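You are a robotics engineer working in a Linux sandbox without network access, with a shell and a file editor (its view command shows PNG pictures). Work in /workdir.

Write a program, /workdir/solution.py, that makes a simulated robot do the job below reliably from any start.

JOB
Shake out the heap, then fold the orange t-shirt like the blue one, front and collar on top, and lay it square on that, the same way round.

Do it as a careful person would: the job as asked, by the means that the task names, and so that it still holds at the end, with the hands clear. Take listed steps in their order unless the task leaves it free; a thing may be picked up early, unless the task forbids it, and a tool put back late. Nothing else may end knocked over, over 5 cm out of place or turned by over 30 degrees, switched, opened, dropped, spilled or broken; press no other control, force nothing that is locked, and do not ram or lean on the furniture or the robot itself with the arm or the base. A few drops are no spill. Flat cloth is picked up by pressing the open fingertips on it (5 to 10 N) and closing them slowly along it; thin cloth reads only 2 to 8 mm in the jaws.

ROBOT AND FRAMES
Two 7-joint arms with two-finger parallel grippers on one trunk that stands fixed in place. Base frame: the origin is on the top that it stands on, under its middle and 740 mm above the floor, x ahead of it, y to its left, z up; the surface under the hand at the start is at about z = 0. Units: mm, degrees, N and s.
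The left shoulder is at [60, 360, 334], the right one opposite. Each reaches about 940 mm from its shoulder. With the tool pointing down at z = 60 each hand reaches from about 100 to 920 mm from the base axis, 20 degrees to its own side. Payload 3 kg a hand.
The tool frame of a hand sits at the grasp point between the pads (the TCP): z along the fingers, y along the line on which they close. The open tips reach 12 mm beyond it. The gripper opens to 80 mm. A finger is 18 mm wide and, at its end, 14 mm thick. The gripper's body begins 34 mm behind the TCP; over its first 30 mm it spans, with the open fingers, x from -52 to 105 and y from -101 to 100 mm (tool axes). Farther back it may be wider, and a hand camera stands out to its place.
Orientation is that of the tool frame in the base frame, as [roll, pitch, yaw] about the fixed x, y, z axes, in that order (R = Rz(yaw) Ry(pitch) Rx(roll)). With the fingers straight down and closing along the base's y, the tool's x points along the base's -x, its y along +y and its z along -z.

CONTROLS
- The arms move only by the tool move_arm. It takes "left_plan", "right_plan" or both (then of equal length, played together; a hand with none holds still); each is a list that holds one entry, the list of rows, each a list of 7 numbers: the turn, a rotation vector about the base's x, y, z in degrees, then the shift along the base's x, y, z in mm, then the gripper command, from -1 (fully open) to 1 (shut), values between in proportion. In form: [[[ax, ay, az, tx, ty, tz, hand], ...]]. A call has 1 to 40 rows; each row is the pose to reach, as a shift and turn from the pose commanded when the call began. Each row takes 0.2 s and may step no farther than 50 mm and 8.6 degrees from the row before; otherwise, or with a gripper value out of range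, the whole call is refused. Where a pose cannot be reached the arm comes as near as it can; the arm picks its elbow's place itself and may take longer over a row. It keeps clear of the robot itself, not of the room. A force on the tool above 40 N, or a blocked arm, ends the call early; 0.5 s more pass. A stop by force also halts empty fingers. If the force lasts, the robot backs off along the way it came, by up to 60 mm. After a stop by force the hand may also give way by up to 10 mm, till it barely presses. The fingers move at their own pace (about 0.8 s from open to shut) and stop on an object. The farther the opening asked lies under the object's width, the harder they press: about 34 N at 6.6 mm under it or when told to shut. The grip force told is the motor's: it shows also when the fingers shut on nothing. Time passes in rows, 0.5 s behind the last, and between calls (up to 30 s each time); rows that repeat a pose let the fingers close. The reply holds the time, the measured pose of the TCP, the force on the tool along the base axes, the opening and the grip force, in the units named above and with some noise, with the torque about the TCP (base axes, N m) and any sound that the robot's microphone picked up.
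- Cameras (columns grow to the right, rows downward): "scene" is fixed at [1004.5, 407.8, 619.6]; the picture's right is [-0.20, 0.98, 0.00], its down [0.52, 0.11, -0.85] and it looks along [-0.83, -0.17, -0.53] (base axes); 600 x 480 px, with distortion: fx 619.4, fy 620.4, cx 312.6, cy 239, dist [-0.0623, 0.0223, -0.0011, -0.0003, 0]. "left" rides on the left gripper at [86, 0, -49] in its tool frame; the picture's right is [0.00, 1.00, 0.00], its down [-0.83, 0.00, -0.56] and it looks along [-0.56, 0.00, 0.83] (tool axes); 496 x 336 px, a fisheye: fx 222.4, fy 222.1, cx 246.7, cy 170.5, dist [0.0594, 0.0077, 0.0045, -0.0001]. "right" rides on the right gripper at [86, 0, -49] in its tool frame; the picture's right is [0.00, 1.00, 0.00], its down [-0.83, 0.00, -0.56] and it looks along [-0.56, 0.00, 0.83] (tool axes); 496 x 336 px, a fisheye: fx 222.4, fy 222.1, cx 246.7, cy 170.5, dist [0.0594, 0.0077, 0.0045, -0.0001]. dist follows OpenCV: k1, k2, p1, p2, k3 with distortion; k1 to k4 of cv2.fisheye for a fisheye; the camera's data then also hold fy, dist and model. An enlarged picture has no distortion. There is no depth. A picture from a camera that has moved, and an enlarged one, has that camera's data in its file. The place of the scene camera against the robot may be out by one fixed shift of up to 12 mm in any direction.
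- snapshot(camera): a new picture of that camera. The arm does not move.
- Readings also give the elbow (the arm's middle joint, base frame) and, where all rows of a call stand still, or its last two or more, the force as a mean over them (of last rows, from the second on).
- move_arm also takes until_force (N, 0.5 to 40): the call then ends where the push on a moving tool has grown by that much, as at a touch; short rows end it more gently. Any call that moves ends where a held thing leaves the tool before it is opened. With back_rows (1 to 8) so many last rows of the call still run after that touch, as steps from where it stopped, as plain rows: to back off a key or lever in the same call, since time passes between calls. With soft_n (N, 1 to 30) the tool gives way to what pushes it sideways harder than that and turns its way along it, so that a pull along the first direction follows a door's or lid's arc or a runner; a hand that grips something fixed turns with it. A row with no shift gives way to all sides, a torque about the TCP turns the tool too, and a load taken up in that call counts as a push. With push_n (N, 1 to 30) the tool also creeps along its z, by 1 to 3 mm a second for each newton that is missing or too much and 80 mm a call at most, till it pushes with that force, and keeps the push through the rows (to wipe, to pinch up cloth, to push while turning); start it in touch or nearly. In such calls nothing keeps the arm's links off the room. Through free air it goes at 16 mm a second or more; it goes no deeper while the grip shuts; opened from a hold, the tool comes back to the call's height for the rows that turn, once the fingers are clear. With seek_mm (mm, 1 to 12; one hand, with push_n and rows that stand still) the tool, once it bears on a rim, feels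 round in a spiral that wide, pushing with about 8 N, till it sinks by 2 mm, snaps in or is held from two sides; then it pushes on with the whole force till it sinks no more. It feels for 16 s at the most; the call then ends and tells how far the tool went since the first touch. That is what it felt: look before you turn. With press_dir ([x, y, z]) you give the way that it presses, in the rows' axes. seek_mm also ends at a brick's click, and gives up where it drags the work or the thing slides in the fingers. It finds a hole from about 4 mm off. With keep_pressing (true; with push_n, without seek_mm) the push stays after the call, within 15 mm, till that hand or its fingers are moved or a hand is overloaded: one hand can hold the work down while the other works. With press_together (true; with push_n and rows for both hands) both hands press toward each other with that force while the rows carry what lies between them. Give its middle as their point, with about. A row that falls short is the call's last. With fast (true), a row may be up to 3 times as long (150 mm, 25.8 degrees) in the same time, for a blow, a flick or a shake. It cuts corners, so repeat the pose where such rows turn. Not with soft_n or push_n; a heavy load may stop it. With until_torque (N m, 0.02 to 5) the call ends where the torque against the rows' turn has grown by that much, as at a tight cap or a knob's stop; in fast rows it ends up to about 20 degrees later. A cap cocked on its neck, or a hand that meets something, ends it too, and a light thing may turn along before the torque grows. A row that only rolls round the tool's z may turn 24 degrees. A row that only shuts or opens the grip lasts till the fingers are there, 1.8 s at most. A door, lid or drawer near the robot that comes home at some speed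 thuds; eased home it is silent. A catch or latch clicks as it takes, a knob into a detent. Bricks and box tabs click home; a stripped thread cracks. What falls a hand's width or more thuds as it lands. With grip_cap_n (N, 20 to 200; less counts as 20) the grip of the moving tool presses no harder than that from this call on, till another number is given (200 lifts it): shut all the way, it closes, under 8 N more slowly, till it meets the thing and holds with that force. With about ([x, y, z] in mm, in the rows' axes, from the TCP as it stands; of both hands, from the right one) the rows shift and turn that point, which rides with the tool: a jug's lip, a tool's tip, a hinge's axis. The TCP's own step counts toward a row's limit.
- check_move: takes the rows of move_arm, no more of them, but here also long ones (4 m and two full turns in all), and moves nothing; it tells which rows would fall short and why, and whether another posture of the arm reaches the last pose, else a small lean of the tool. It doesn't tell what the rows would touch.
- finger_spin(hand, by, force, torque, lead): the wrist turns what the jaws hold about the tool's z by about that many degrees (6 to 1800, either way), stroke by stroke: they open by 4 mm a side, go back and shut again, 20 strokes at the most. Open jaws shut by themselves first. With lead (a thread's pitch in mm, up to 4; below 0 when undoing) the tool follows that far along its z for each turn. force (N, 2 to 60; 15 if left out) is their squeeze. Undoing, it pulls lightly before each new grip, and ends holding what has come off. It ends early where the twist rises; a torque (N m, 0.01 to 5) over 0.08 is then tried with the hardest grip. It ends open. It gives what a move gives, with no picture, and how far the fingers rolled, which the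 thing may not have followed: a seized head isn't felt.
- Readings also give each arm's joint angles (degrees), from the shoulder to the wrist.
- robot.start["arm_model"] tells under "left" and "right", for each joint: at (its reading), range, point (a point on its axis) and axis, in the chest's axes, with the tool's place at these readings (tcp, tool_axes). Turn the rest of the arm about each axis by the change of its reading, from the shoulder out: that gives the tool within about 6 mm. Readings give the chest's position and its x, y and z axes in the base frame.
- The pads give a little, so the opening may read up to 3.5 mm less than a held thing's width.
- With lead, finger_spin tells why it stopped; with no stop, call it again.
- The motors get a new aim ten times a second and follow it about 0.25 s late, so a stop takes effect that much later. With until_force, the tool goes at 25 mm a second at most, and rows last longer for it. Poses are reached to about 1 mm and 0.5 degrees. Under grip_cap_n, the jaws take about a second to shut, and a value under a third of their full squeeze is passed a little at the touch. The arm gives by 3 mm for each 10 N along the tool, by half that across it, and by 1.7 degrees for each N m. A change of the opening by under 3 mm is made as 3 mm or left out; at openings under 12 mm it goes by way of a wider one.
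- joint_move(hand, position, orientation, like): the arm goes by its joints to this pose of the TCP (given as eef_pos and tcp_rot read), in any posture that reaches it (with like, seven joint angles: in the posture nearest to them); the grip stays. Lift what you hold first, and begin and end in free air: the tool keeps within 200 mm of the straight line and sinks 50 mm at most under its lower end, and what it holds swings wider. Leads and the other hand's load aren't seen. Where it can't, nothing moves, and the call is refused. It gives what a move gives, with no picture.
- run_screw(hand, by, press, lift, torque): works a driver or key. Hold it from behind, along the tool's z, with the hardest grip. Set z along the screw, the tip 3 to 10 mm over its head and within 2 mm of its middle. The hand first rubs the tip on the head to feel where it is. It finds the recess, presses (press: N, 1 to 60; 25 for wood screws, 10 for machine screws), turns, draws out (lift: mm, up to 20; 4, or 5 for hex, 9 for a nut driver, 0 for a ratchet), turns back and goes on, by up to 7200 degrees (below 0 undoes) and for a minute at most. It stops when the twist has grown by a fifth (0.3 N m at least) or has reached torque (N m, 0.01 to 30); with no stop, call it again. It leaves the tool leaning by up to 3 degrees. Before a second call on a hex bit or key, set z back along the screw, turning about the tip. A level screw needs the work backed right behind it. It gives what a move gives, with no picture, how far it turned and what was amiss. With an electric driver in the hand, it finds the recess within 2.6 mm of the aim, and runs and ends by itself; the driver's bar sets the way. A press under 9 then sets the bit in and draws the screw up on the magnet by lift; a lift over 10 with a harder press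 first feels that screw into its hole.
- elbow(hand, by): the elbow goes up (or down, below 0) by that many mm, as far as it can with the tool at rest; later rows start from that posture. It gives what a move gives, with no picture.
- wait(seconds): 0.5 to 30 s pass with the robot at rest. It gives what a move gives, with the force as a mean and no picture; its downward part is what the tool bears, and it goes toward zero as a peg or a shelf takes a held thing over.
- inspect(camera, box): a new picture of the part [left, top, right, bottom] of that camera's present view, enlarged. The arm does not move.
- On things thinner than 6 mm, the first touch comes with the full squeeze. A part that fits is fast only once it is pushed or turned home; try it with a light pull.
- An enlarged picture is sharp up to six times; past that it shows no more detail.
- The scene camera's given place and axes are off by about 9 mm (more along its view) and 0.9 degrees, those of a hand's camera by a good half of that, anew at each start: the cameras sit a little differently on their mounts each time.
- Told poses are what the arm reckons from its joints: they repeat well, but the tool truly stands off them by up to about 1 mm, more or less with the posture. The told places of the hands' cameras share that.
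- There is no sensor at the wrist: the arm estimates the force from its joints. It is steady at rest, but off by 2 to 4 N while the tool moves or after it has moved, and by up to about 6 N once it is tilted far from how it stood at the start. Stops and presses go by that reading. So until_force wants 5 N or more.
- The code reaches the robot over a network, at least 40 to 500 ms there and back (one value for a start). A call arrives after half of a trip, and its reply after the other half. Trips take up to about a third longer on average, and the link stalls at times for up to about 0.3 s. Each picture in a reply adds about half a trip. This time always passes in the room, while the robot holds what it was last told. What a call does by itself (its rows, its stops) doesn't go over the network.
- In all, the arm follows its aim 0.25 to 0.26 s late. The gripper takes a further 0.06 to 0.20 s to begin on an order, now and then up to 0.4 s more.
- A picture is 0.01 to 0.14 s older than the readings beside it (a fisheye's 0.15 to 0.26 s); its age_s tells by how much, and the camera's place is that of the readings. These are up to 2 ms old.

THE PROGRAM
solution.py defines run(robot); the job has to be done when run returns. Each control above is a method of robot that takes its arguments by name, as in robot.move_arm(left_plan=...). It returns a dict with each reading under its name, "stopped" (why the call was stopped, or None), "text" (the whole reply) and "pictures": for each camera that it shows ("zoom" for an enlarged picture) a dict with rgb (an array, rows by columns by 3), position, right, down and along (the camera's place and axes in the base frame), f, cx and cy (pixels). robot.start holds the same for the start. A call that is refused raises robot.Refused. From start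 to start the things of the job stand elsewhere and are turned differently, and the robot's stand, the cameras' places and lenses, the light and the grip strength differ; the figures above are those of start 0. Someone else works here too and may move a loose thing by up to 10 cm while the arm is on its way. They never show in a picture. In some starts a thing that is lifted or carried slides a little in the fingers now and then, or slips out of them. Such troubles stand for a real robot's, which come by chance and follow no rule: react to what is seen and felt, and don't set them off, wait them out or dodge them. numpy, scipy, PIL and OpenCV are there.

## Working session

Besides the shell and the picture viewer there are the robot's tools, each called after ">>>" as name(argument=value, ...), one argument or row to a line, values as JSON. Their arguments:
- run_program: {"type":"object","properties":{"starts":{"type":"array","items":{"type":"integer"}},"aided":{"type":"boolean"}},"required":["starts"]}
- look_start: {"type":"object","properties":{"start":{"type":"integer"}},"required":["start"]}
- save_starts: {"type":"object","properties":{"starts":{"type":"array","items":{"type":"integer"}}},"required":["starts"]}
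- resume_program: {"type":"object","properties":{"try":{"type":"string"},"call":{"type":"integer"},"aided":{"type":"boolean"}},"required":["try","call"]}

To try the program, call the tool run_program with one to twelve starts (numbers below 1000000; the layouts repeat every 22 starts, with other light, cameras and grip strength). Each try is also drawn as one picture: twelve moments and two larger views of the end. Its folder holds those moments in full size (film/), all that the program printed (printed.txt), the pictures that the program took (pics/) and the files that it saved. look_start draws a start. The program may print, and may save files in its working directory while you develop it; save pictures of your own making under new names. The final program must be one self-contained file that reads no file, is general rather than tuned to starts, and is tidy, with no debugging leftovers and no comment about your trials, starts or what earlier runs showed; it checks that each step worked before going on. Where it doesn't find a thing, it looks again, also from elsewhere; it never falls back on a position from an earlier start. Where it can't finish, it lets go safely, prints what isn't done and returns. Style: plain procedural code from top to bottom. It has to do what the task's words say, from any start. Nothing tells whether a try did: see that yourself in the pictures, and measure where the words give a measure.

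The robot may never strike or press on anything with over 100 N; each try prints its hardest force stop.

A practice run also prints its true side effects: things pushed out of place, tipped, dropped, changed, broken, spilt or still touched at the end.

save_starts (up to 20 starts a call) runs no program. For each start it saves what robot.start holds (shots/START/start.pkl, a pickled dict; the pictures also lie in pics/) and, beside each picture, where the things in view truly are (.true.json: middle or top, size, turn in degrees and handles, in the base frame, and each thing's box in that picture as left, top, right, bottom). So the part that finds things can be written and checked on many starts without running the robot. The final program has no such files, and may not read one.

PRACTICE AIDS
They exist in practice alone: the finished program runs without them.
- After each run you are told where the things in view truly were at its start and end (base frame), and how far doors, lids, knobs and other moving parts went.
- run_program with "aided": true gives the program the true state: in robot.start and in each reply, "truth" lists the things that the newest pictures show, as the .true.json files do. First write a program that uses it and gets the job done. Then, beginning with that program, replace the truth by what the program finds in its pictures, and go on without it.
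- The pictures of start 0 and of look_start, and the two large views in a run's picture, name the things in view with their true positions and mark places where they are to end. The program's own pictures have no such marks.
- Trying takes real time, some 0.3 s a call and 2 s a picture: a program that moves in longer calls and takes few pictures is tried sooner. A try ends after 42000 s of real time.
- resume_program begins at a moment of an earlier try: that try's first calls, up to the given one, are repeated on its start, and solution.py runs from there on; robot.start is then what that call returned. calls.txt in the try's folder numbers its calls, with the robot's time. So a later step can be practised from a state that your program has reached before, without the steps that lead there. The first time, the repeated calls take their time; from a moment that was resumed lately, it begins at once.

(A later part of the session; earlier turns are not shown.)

```bash
cd /workdir; for d in runs/021_*; do echo $d; grep -v '^jm' $d/log.txt | cut -c1-200; done; cat $(ls runs/021_*/text.txt | head -1) | grep -v '^left\|^chest'
```

```text
runs/021_start22
R T 1
R pushfast ['touch STOP row 3 77 N', 'touch STOP row 4 43 N', 'F8.2 z12.5 STOP row 2 48 N']
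R pushslow ['F6.4 z12.5 STOP row 8 57 N', 'F5.7 z12.5 STOP row 2 70 N', 'F5.8 z12.5 STOP row 2 47 N']
R pushcap ['F7.1 z12.5 STOP row 1 65 N', 'F7.3 z12.5 STOP row 1 52 N', 'touch STOP row 3 40 N']
R posfast ['F5.2 z12.5 STOP row 1 84 N', 'F5.6 z12.7 ok F4.2', 'F4.5 z12.6 STOP row 2 57 N']
R posslow ['F8.5 z12.6 STOP row 4 65 N', 'F5.1 z12.5 STOP row 6 56 N', 'F4.7 z12.7 STOP row 10 51 N']
R poscap ['touch STOP row 4 57 N', 'F6.9 z12.4 ok F3.5', 'F4.7 z12.5 STOP row 1 45 N']
runs/021_start27
R T 1
R pushfast ['touch STOP row 4 40 N', 'F8.9 z12.3 STOP row 1 63 N', 'F6.5 z12.3 STOP row 3 56 N']
R pushslow ['F4.4 z12.3 STOP row 2 63 N', 'F6.4 z12.4 STOP row 9 59 N', 'F6.0 z12.5 ok F6.8']
R pushcap ['F6.9 z12.2 STOP row 1 44 N', 'touch STOP row 3 40 N', 'F6.6 z12.3 ok F6.7']
R posfast ['F6.2 z12.4 STOP row 4 45 N', 'F6.1 z12.3 ok F6.2', 'F3.8 z12.2 STOP row 2 40 N']
R posslow ['F6.5 z12.3 STOP row 9 64 N', 'F7.1 z12.4 STOP row 6 79 N', 'F4.9 z12.3 STOP row 1 41 N']
R poscap ['F6.6 z12.4 STOP row 2 70 N', 'F7.3 z12.3 STOP row 1 51 N', 'F4.9 z12.4 ok F6.0']
runs/021_start28
R T 1
R pushfast ['F3.8 z12.4 STOP row 3 78 N', 'F8.9 z12.5 STOP row 3 57 N', 'F6.9 z12.5 STOP row 3 40 N']
R pushslow ['touch STOP row 7 40 N', 'F6.9 z12.5 ok F7.8', 'F8.4 z12.3 STOP row 4 40 N']
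R pushcap ['F7.3 z12.3 STOP row 1 46 N', 'F8.6 z12.4 STOP row 1 48 N', 'F7.1 z12.4 ok F5.6']
R posfast ['touch STOP row 5 45 N', 'touch STOP row 5 40 N', 'F7.6 z12.6 STOP row 1 55 N']
R posslow ['touch STOP row 3 40 N', 'F9.2 z12.3 ok F8.9', 'F7.7 z12.5 STOP row 11 40 N']
R poscap ['F5.8 z12.4 STOP row 1 71 N', 'F7.7 z12.4 STOP row 1 78 N', 'F9.2 z12.5 ok F7.4']
runs/021_start29
R T 1
R pushfast ['touch STOP row 4 40 N', 'F6.9 z12.4 STOP row 3 61 N', 'F7.5 z12.6 STOP row 1 49 N']
R pushslow ['touch STOP row 4 40 N', 'touch STOP row 4 40 N', 'F6.3 z12.6 STOP row 9 70 N']
R pushcap ['F6.8 z12.7 STOP row 1 81 N', 'F6.7 z12.5 STOP row 1 76 N', 'F6.8 z12.3 STOP row 1 54 N']
R posfast ['F10.1 z12.6 STOP row 2 50 N', 'F6.3 z12.4 STOP row 1 69 N', 'F3.3 z12.7 ok F6.8']
R posslow ['F7.7 z12.5 STOP row 9 43 N', 'F5.6 z12.9 ok F8.6', 'F4.7 z12.6 STOP row 10 71 N']
R poscap ['F7.5 z12.5 STOP row 2 78 N', 'F9.6 z12.5 STOP row 1 56 N', 'F5.2 z12.6 STOP row 1 50 N']
time: 10.5
right_eef_pos: [230.6, -109.9, 12.7]
right_tcp_rot: [-179.9, -0.1, -104.7]
right_wrist_force: [2.7, 5.3, 3.5]
right_mean force: [-0.99, 0.69, 8.4]
right_torque: [-0.21, 0.35, 0.02]
right_opening: 39.9
right_finger_force: 0.1
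right_joint angles: [56.5, 17.6, -2.1, 168.5, -5.1, -6.0, -15.7]
right_elbow: [159.2, -215.9, 610.2]
right joints allow a turn about the tool's z of: [200.0, -250.0]
stops so far: 1, the hardest at 77 N
stopped in row 3 (right hand): the force on the tool passed its limit at 77 N (the readings are from after the stop); the commanded pose is now the measured one
```

```bash
cd /workdir && ls -la . dev dev/parts runs | head -150
```

```text
.:
total 132
drwxr-xr-x  8 agent agent  4096 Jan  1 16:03 .
drwxr-xr-x 22 root  root   4096 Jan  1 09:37 ..
drwxr-xr-x  2 agent agent  4096 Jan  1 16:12 __pycache__
-rwxr-xr-x  1 agent agent   325 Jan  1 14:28 brief.sh
-rwxr-xr-x  1 agent agent   169 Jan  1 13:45 build.sh
drwxr-xr-x  3 agent agent  4096 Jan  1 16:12 dev
-rw-r--r--  1 agent agent  1527 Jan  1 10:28 lib0.py
-rwxr-xr-x  1 agent agent   520 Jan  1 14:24 mockall.sh
drwxr-xr-x  2 agent agent  4096 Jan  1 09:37 pics
-rw-r--r--  1 agent agent   628 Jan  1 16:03 pilemove.py
drwxr-xr-x 66 agent agent  4096 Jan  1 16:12 runs
-rw-r--r--  1 agent agent   745 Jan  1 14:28 sheet.py
drwxr-xr-x 22 agent agent  4096 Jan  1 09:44 shots
-rwxr-xr-x  1 agent agent   275 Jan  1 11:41 show.sh
-rwxr-xr-x  1 agent agent   445 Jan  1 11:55 show2.sh
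-rw-r--r--  1 agent agent 61191 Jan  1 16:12 solution.py
drwxr-xr-x  3 agent agent  4096 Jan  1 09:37 start0

dev:
total 216
drwxr-xr-x 3 agent agent  4096 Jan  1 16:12 .
drwxr-xr-x 8 agent agent  4096 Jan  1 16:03 ..
-rw-r--r-- 1 agent agent  5384 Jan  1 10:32 base.py
-rw-r--r-- 1 agent agent  1134 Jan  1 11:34 c5.py
-rw-r--r-- 1 agent agent  3337 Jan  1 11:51 c6.py
-rw-r--r-- 1 agent agent  4347 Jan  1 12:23 cal.py
-rw-r--r-- 1 agent agent  3073 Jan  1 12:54 cal2.py
-rw-r--r-- 1 agent agent 52991 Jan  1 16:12 core.py
-rw-r--r-- 1 agent agent  1226 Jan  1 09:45 e1.py
-rw-r--r-- 1 agent agent   250 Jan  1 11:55 e10.py
-rw-r--r-- 1 agent agent   870 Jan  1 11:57 e11.py
-rw-r--r-- 1 agent agent  1249 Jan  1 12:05 e12.py
-rw-r--r-- 1 agent agent   727 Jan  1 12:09 e13.py
-rw-r--r-- 1 agent agent  2594 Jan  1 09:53 e2.py
-rw-r--r-- 1 agent agent  4390 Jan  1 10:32 e3.py
-rw-r--r-- 1 agent agent   463 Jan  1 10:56 e4.py
-rw-r--r-- 1 agent agent  1894 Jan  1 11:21 e5.py
-rw-r--r-- 1 agent agent   711 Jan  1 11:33 e6.py
-rw-r--r-- 1 agent agent   508 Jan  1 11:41 e7.py
-rw-r--r-- 1 agent agent   352 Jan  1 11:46 e8.py
-rw-r--r-- 1 agent agent   281 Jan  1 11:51 e9.py
-rw-r--r-- 1 agent agent   440 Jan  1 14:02 ed.py
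-rw-r--r-- 1 agent agent  2191 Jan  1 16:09 f1.py
-rw-r--r-- 1 agent agent  3006 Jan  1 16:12 f2.py
-rw-r--r-- 1 agent agent  1220 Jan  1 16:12 flib.py
-rw-r--r-- 1 agent agent  5194 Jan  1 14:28 hooks.py
-rw-r--r-- 1 agent agent  2069 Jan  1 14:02 kin.py
-rw-r--r-- 1 agent agent  3898 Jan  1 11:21 mock.py
-rw-r--r-- 1 agent agent  6069 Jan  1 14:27 mock2.py
drwxr-xr-x 2 agent agent  4096 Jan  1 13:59 parts
-rw-r--r-- 1 agent agent   826 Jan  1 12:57 pile.py
-rw-r--r-- 1 agent agent  5297 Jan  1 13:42 scenes.pkl
-rw-r--r-- 1 agent agent  1980 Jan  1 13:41 t1.py
-rw-r--r-- 1 agent agent  1225 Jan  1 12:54 tab.py
-rw-r--r-- 1 agent agent  2301 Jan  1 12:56 tab2.py
-rw-r--r-- 1 agent agent  1406 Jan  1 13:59 x1.py

dev/parts:
total 68
drwxr-xr-x 2 agent agent  4096 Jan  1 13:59 .
drwxr-xr-x 3 agent agent  4096 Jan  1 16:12 ..
-rw-r--r-- 1 agent agent  3544 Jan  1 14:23 1_head.py
-rw-r--r-- 1 agent agent  7240 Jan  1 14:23 2_arms.py
-rw-r--r-- 1 agent agent 16342 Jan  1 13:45 3_sight.py
-rw-r--r-- 1 agent agent  5227 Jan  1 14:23 4_cloth.py
-rw-r--r-- 1 agent agent 11635 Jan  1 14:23 5_spread.py
-rw-r--r-- 1 agent agent  9003 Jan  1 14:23 6_fold.py

runs:
total 264
drwxr-xr-x 66 agent agent 4096 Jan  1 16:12 .
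drwxr-xr-x  8 agent agent 4096 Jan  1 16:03 ..
drwxr-xr-x  3 agent agent 4096 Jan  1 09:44 002_start1
drwxr-xr-x  4 agent agent 4096 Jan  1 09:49 003_start0
drwxr-xr-x  4 agent agent 4096 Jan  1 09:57 004_start10
drwxr-xr-x  4 agent agent 4096 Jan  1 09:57 004_start32
drwxr-xr-x  4 agent agent 4096 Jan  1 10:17 005_start10
drwxr-xr-x  4 agent agent 4096 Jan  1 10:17 005_start120
drwxr-xr-x  4 agent agent 4096 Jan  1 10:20 005_start32
drwxr-xr-x  4 agent agent 4096 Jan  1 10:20 005_start54
drwxr-xr-x  4 agent agent 4096 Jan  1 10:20 005_start76
drwxr-xr-x  4 agent agent 4096 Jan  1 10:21 005_start98
drwxr-xr-x  4 agent agent 4096 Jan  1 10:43 006_start10
drwxr-xr-x  4 agent agent 4096 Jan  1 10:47 006_start120
drwxr-xr-x  4 agent agent 4096 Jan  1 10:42 006_start142
drwxr-xr-x  4 agent agent 4096 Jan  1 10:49 006_start164
drwxr-xr-x  4 agent agent 4096 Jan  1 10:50 006_start186
drwxr-xr-x  4 agent agent 4096 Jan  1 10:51 006_start208
drwxr-xr-x  4 agent agent 4096 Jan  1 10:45 006_start230
drwxr-xr-x  4 agent agent 4096 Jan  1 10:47 006_start252
drwxr-xr-x  4 agent agent 4096 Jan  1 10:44 006_start32
drwxr-xr-x  4 agent agent 4096 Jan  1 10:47 006_start54
drwxr-xr-x  4 agent agent 4096 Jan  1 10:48 006_start76
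drwxr-xr-x  4 agent agent 4096 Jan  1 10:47 006_start98
drwxr-xr-x  4 agent agent 4096 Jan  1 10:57 007_start0
drwxr-xr-x  4 agent agent 4096 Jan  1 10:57 007_start1
drwxr-xr-x  4 agent agent 4096 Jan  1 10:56 007_start10
drwxr-xr-x  4 agent agent 4096 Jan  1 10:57 007_start12
drwxr-xr-x  4 agent agent 4096 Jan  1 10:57 007_start14
drwxr-xr-x  4 agent agent 4096 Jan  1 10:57 007_start19
drwxr-xr-x  4 agent agent 4096 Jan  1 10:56 007_start2
drwxr-xr-x  4 agent agent 4096 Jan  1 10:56 007_start3
drwxr-xr-x  4 agent agent 4096 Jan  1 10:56 007_start5
drwxr-xr-x  4 agent agent 4096 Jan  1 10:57 007_start6
drwxr-xr-x  4 agent agent 4096 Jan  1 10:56 007_start7
drwxr-xr-x  4 agent agent 4096 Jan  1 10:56 007_start9
drwxr-xr-x  4 agent agent 4096 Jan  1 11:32 008_start186
drwxr-xr-x  4 agent agent 4096 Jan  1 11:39 009_start186
drwxr-xr-x  4 agent agent 4096 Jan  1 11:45 010_start186
drwxr-xr-x  4 agent agent 4096 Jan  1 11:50 011_start186
drwxr-xr-x  4 agent agent 4096 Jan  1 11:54 012_start186
drwxr-xr-x  4 agent agent 4096 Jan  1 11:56 013_start186
drwxr-xr-x  4 agent agent 4096 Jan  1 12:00 014_start186
drwxr-xr-x  4 agent agent 4096 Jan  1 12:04 015_start186
drwxr-xr-x  4 agent agent 4096 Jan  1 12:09 016_start186
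drwxr-xr-x  4 agent agent 4096 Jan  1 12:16 017_start186
drwxr-xr-x  4 agent agent 4096 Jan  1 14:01 018_start0
drwxr-xr-x  4 agent agent 4096 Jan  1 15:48 019_start22
drwxr-xr-x  4 agent agent 4096 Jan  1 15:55 019_start23
drwxr-xr-x  4 agent agent 4096 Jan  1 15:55 019_start24
drwxr-xr-x  4 agent agent 4096 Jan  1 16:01 019_start25
drwxr-xr-x  4 agent agent 4096 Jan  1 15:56 019_start27
drwxr-xr-x  4 agent agent 4096 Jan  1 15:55 019_start28
drwxr-xr-x  4 agent agent 4096 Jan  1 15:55 019_start29
drwxr-xr-x  4 agent agent 4096 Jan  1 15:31 019_start31
drwxr-xr-x  4 agent agent 4096 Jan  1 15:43 019_start32
drwxr-xr-x  4 agent agent 4096 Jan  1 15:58 019_start34
drwxr-xr-x  4 agent agent 4096 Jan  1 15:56 019_start36
drwxr-xr-x  4 agent agent 4096 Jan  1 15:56 019_start41
drwxr-xr-x  4 agent agent 4096 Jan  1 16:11 020_start22
drwxr-xr-x  4 agent agent 4096 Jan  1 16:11 020_start27
drwxr-xr-x  4 agent agent 4096 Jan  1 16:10 020_start29
drwxr-xr-x  4 agent agent 4096 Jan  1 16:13 021_start22
drwxr-xr-x  4 agent agent 4096 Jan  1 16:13 021_start27
drwxr-xr-x  4 agent agent 4096 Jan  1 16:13 021_start28
drwxr-xr-x  4 agent agent 4096 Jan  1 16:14 021_start29
```

```bash
cd /workdir && cat dev/parts/1_head.py dev/parts/2_*.py
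```

```text
"""Shakes out the orange t-shirt, folds it like the blue one and lays it square on that.

The shirt is hung from a tip, spread by two ends, then laid face down by its hem. Its sleeves are
folded in, it is lifted by the shoulders and laid onto the pile in an S, front and collar on top.
Every step is chosen from a new picture, so a step that failed is simply done again.

Places on the table are complex numbers, x + iy in mm. A frame is a pair (origin, direction).
A pose of a hand is [x, y, z, yaw, tilt, opening, roll]: at yaw 0 the fingers point down and close
along y, tilt lowers the camera's side and roll leans the fingers along the line on which they close.
"""
import cv2
import numpy as np
from scipy.optimize import least_squares
from scipy.spatial import ConvexHull
from scipy.spatial.transform import Rotation

HANDS = ("left", "right")
SIDE = {"left": 1, "right": -1}
SHOULDER = {"left": 60 + 360j, "right": 60 - 360j}
SHOULDER_Z, UPPER_ARM, FOREARM = 334, 327, 393
CAMERA = np.array([86.0, 0, -49])
PARK = {h: np.array([430, 400 * SIDE[h], 320, -45 * SIDE[h], 0, 80.0, 0]) for h in HANDS}
# Balls (x, y, z, radius) that enclose a hand, in its tool frame, and the trunk, in the base frame.
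HAND_BALLS = np.array([[0, y, -68, 36] for y in (-70, -35, 0, 35, 70)]
                      + [[0, 0, z, r] for z, r in ((-120, 50), (-165, 52), (-207, 58), (-245, 52))]
                      + [[86, 0, -52, 27], [0, 30, -15, 20], [0, -30, -15, 20]], float)
TRUNK_BALLS = np.array([[0, 0, z, 55 if z < 160 else 25] for z in range(30, 800, 55)], float)
UNDERSIDE = np.array([[x, y, -34] for x in (-25, 25) for y in (-90, 90)] + [[100, 0, -34]], float)

# Half outlines: the real part runs toward the collar, the imaginary part to the side.
SHIRT = [-15, 52j, -58 + 151j, -132 + 215j, -183 + 174j, -169 + 138j, -372 + 143j]
FOLDED = [87, 94 + 43j, 64 + 84j, -84 + 77j, -95]
COLLAR = np.array([70 - 50j, 55 - 39j, 44 - 25j, 38, 44 + 25j, 55 + 39j, 70 + 50j])
HEM_CORNER, PRINT_SPOT = -372 + 143j, -145
FOLD_LINE = 86
ROUNDS = 24

CELL = 2.5
GRID = np.arange(-100, 950, CELL)[:, None] + 1j * np.arange(-850, 850, CELL)

now = {}
scene = {}


# ---------------------------------------------------------------- plane geometry

def unit(v):
    return v / (np.abs(v) + 1e-9)


def heading(degrees):
    return np.exp(1j * np.radians(degrees))


def pair_angle(v):
    """Direction of v in degrees, counted so that 90 (from the right hand to the left) is the middle."""
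    return (np.angle(v, deg=True) + 90) % 360 - 90


def over(x):
    return np.maximum(x, 0)


def place(frame, local):
    return frame[0] + frame[1] * local


def local(frame, p):
    return (p - frame[0]) / frame[1]


def in_space(p, z):
    return np.stack(np.broadcast_arrays(np.real(p), np.imag(p), z), -1)


def flat(xy):
    return xy[..., 0] + 1j * xy[..., 1]


def mirrored(half):
    half = np.array(half, complex)
    return np.r_[half, half[half.imag > 0][::-1].conj()]


def convex_sides(corners):
    sides = ConvexHull(np.c_[corners.real, corners.imag]).equations
    return flat(sides), -sides[:, 2]


def outside(sides, p):
    """How far p lies outside a convex shape (below 0: inside)."""
    return ((np.asarray(p)[..., None] * sides[0].conj()).real - sides[1]).max(-1)


def off_pile(p):
    return outside(convex_sides(place(scene["pile"], mirrored(FOLDED))), p)


def height(p, slope=45):
    """Height of what cloth at p lies on; beside the pile it slopes down to the table."""
    return scene["pile_top"] * np.clip(1 - off_pile(p) / slope, 0, 1)


# ---------------------------------------------------------------- the arms

def pose(p, z, yaw, tilt, opening):
    return np.stack(np.broadcast_arrays(np.real(p), np.imag(p), z, yaw, tilt, opening, 0), -1).astype(float)


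def tool_axes(poses):
    yaw, tilt, roll = heading(poses[..., 3]), heading(poses[..., 4]), heading(poses[..., 6:])
    axes = (in_space(yaw * tilt.imag, -tilt.real) + 1j * in_space(1j * yaw, 0)) / roll
    return np.stack([in_space(-yaw * tilt.real, -tilt.imag), axes.imag, axes.real], -2)


def length(v):
    return np.linalg.norm(v, axis=-1, keepdims=True) + 1e-9


def across(v, axis):
    v = v - (v * axis).sum(-1, keepdims=True) * axis
    return v / length(v)


def wrist(h, poses):
    """The wrist's middle, as seen from the shoulder."""
    fingers = tool_axes(poses)[..., 2, :]
    flange = poses[..., :3] - 210 * fingers - in_space(SHOULDER[h], SHOULDER_Z)
    return flange - 88 * across(flange, fingers)


def leaned(h, poses):
    """The poses, leaning just enough to keep the wrist off its shoulder; near the table they only tilt."""
    lean = np.arange(0, 61, 3) * (unit(SHOULDER[h] - flat(poses)) / heading(poses[..., 3]))[..., None]
    tried, tilt, free = np.repeat(poses[..., None, :], 21, -2), poses[..., 4:5], over(poses[..., 2:3] - 75) / 3.3
    tried[..., 4] = np.clip(tilt + lean.real, np.minimum(tilt, -22 - free), np.maximum(tilt, 12 + free))
    tried[..., 6] = np.clip(poses[..., 6:] + lean.imag, -free, free)
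    best = np.minimum(length(wrist(h, tried)), 228).argmax(-2)
    return np.take_along_axis(tried, best[..., None], -2)[..., 0, :]


def arm_balls(h, poses):
    w = wrist(h, poses)
    reach = length(w)
    along = (UPPER_ARM**2 + reach**2 - FOREARM**2) / (2 * reach)
    elbow = w / reach * along + across(np.eye(3)[2], w / reach) * np.sqrt(over(UPPER_ARM**2 - along**2))
    links = [elbow + (w - elbow) * k for k in np.linspace(0, 1, 6)] + [elbow * k for k in (0, 0.35, 0.7)]
    links += [0 * w - [0, 0, down] for down in (90, 180, 270)]
    centres = np.concatenate([poses[..., None, :3] + HAND_BALLS[:, :3] @ tool_axes(poses),
                              np.stack(links, -2) + in_space(SHOULDER[h], SHOULDER_Z)], -2)
    return centres, np.r_[HAND_BALLS[:, 3], [66] * 9, 80, 80, 90]


def clearance(a, b):
    apart = np.linalg.norm(a[0][..., :, None, :] - b[0][..., None, :, :], axis=-1)
    return (apart - a[1][:, None] - b[1]).min((-1, -2))


def room(poses, others=PARK):
    """The least margin, in mm, of these poses to the arms' limits, the trunk, the pile and each other."""
    poses = {h: leaned(h, p) for h, p in poses.items()}
    balls = {h: arm_balls(h, poses.get(h, others[h])) for h in HANDS}
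    margins = [clearance(balls["left"], balls["right"])]
    for h, p in poses.items():
        reach = length(wrist(h, p))[..., 0]
        twist = SIDE[h] * (np.angle(flat(p) - SHOULDER[h], deg=True) - p[..., 3]) - 45
        margins += [2 * (reach - 212), 708 - reach, 3 * (158 - abs(twist)),
                    clearance(balls[h], (TRUNK_BALLS[:, :3], TRUNK_BALLS[:, 3])) - 8]
        if "pile" in scene:
            low = p[..., None, :3] + UNDERSIDE @ tool_axes(p)
            margins.append(10 * (low[..., 2] - height(flat(low), 5)).min(-1))
    return np.min(np.broadcast_arrays(*margins), 0)


def note(reply):
    now["reply"] = reply
    for h in HANDS:
        now["turn", h] = Rotation.from_euler("xyz", reply[h + "_tcp_rot"], degrees=True)
        side, closing, fingers = now["turn", h].as_matrix().T
        middle = -90 * SIDE[h]
        yaw = (np.angle(-flat(side), deg=True) - middle + 180) % 360 - 180 + middle
        tilt, roll = np.degrees([-np.arcsin(side[2]), np.arctan2(closing[2], -fingers[2])])
        now[h] = np.array([*reply[h + "_eef_pos"], yaw, tilt, now[h][5] if h in now else 80, roll])


def rows_through(ways, speed):
    """Rows from the present poses through the waypoints, in steps of at most speed mm."""
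    stops = {h: np.vstack([now[h], way]) for h, way in ways.items()}
    legs = np.array([np.diff(s, axis=0) for s in stops.values()])
    need = np.maximum(length(legs[..., :3]) / speed, length(legs[..., [3, 4, 6]]) / (speed / 6.5))
    counts = np.ceil(need.max(0)[:, 0]).astype(int)
    rows = {}
    for h, s in stops.items():
        rows[h] = np.vstack([np.linspace(a, b, n + 1)[1:] for a, b, n in zip(s, s[1:], counts)])
        rows[h][:, 5] = np.repeat(s[1:, 5], counts)
    return rows


def go(ways, speed=45, **options):
    """Moves the hands through their waypoints; raises RuntimeError where that does not come off."""
    rows = rows_through({h: leaned(h, np.array(way, ndmin=2)) for h, way in ways.items()}, speed)
    if room(rows, now).min() < min(-6, room({h: now[h] for h in rows}, now) - 1):
        raise RuntimeError("no room for the move")
    for first in range(0, len(next(iter(rows.values()))), 40):
        part = {h: r[first:first + 40] for h, r in rows.items()}
        plans = {}
        for h, r in part.items():
            turns = Rotation.from_matrix(tool_axes(r).transpose(0, 2, 1)) * now["turn", h].inv()
            plan = np.c_[turns.as_rotvec(degrees=True), r[:, :3] - now[h][:3], 1 - r[:, 5] / 40]
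            plans[h + "_plan"] = [plan.tolist()]
        note(now["robot"].move_arm(**plans, **options, fast=speed > 50))
        for h, r in part.items():
            now[h][5] = r[-1, 5]
        if now["reply"]["stopped"]:
            raise RuntimeError(now["reply"]["stopped"])
        if any(abs(flat(now[h]) - flat(r[-1])) > 12 for h, r in part.items()):
            raise RuntimeError("a hand fell short")


def arc(h, start, goal):
    """Waypoints round the arm's own shoulder, well above the table."""
    way = np.linspace(start, goal, 2 + int(length((goal - start)[:4])[0] / 90))
    ends = flat(np.array([start, goal])) - SHOULDER[h]
    radius = np.maximum(np.linspace(*abs(ends), len(way)), 320)
    p = SHOULDER[h] + radius * np.exp(1j * np.linspace(*np.angle(ends), len(way)))
    return np.vstack([pose(p, np.maximum(way[:, 2], 170), way[:, 3], way[:, 4], goal[5])[1:-1], goal])


def travel(goals):
    """Takes the empty hands to these poses, together or one after the other. A hand with none parks."""
    goals = {h: leaned(h, goals.get(h, PARK[h])) for h in HANDS}
    ways = {h: arc(h, now[h], goals[h]) for h in HANDS if length((goals[h] - now[h])[:5]) > 8}
    if not ways:
        return
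    count = max(map(len, ways.values()))
    together = {h: np.array([np.interp(np.linspace(0, len(w), count + 1)[1:], range(len(w) + 1), column)
                             for column in np.vstack([now[h], w]).T]).T for h, w in ways.items()}
    if room(together, now).min() > 5:
        return go(together, 120)
    for first, second in (HANDS, HANDS[::-1]):
        if first in ways and room({first: ways[first]}, now).min() > 5:
            if second not in ways or room({second: ways[second]}, goals).min() > 5:
                go({first: ways[first]}, 120)
                return go({second: ways[second]}, 120) if second in ways else None
    for h in sorted(HANDS, key=lambda h: -room({h: arc(h, now[h], PARK[h])}, now).min()):
        go({h: arc(h, now[h], PARK[h])}, 120)
    for h in HANDS:
        go({h: arc(h, now[h], goals[h])}, 120)
```

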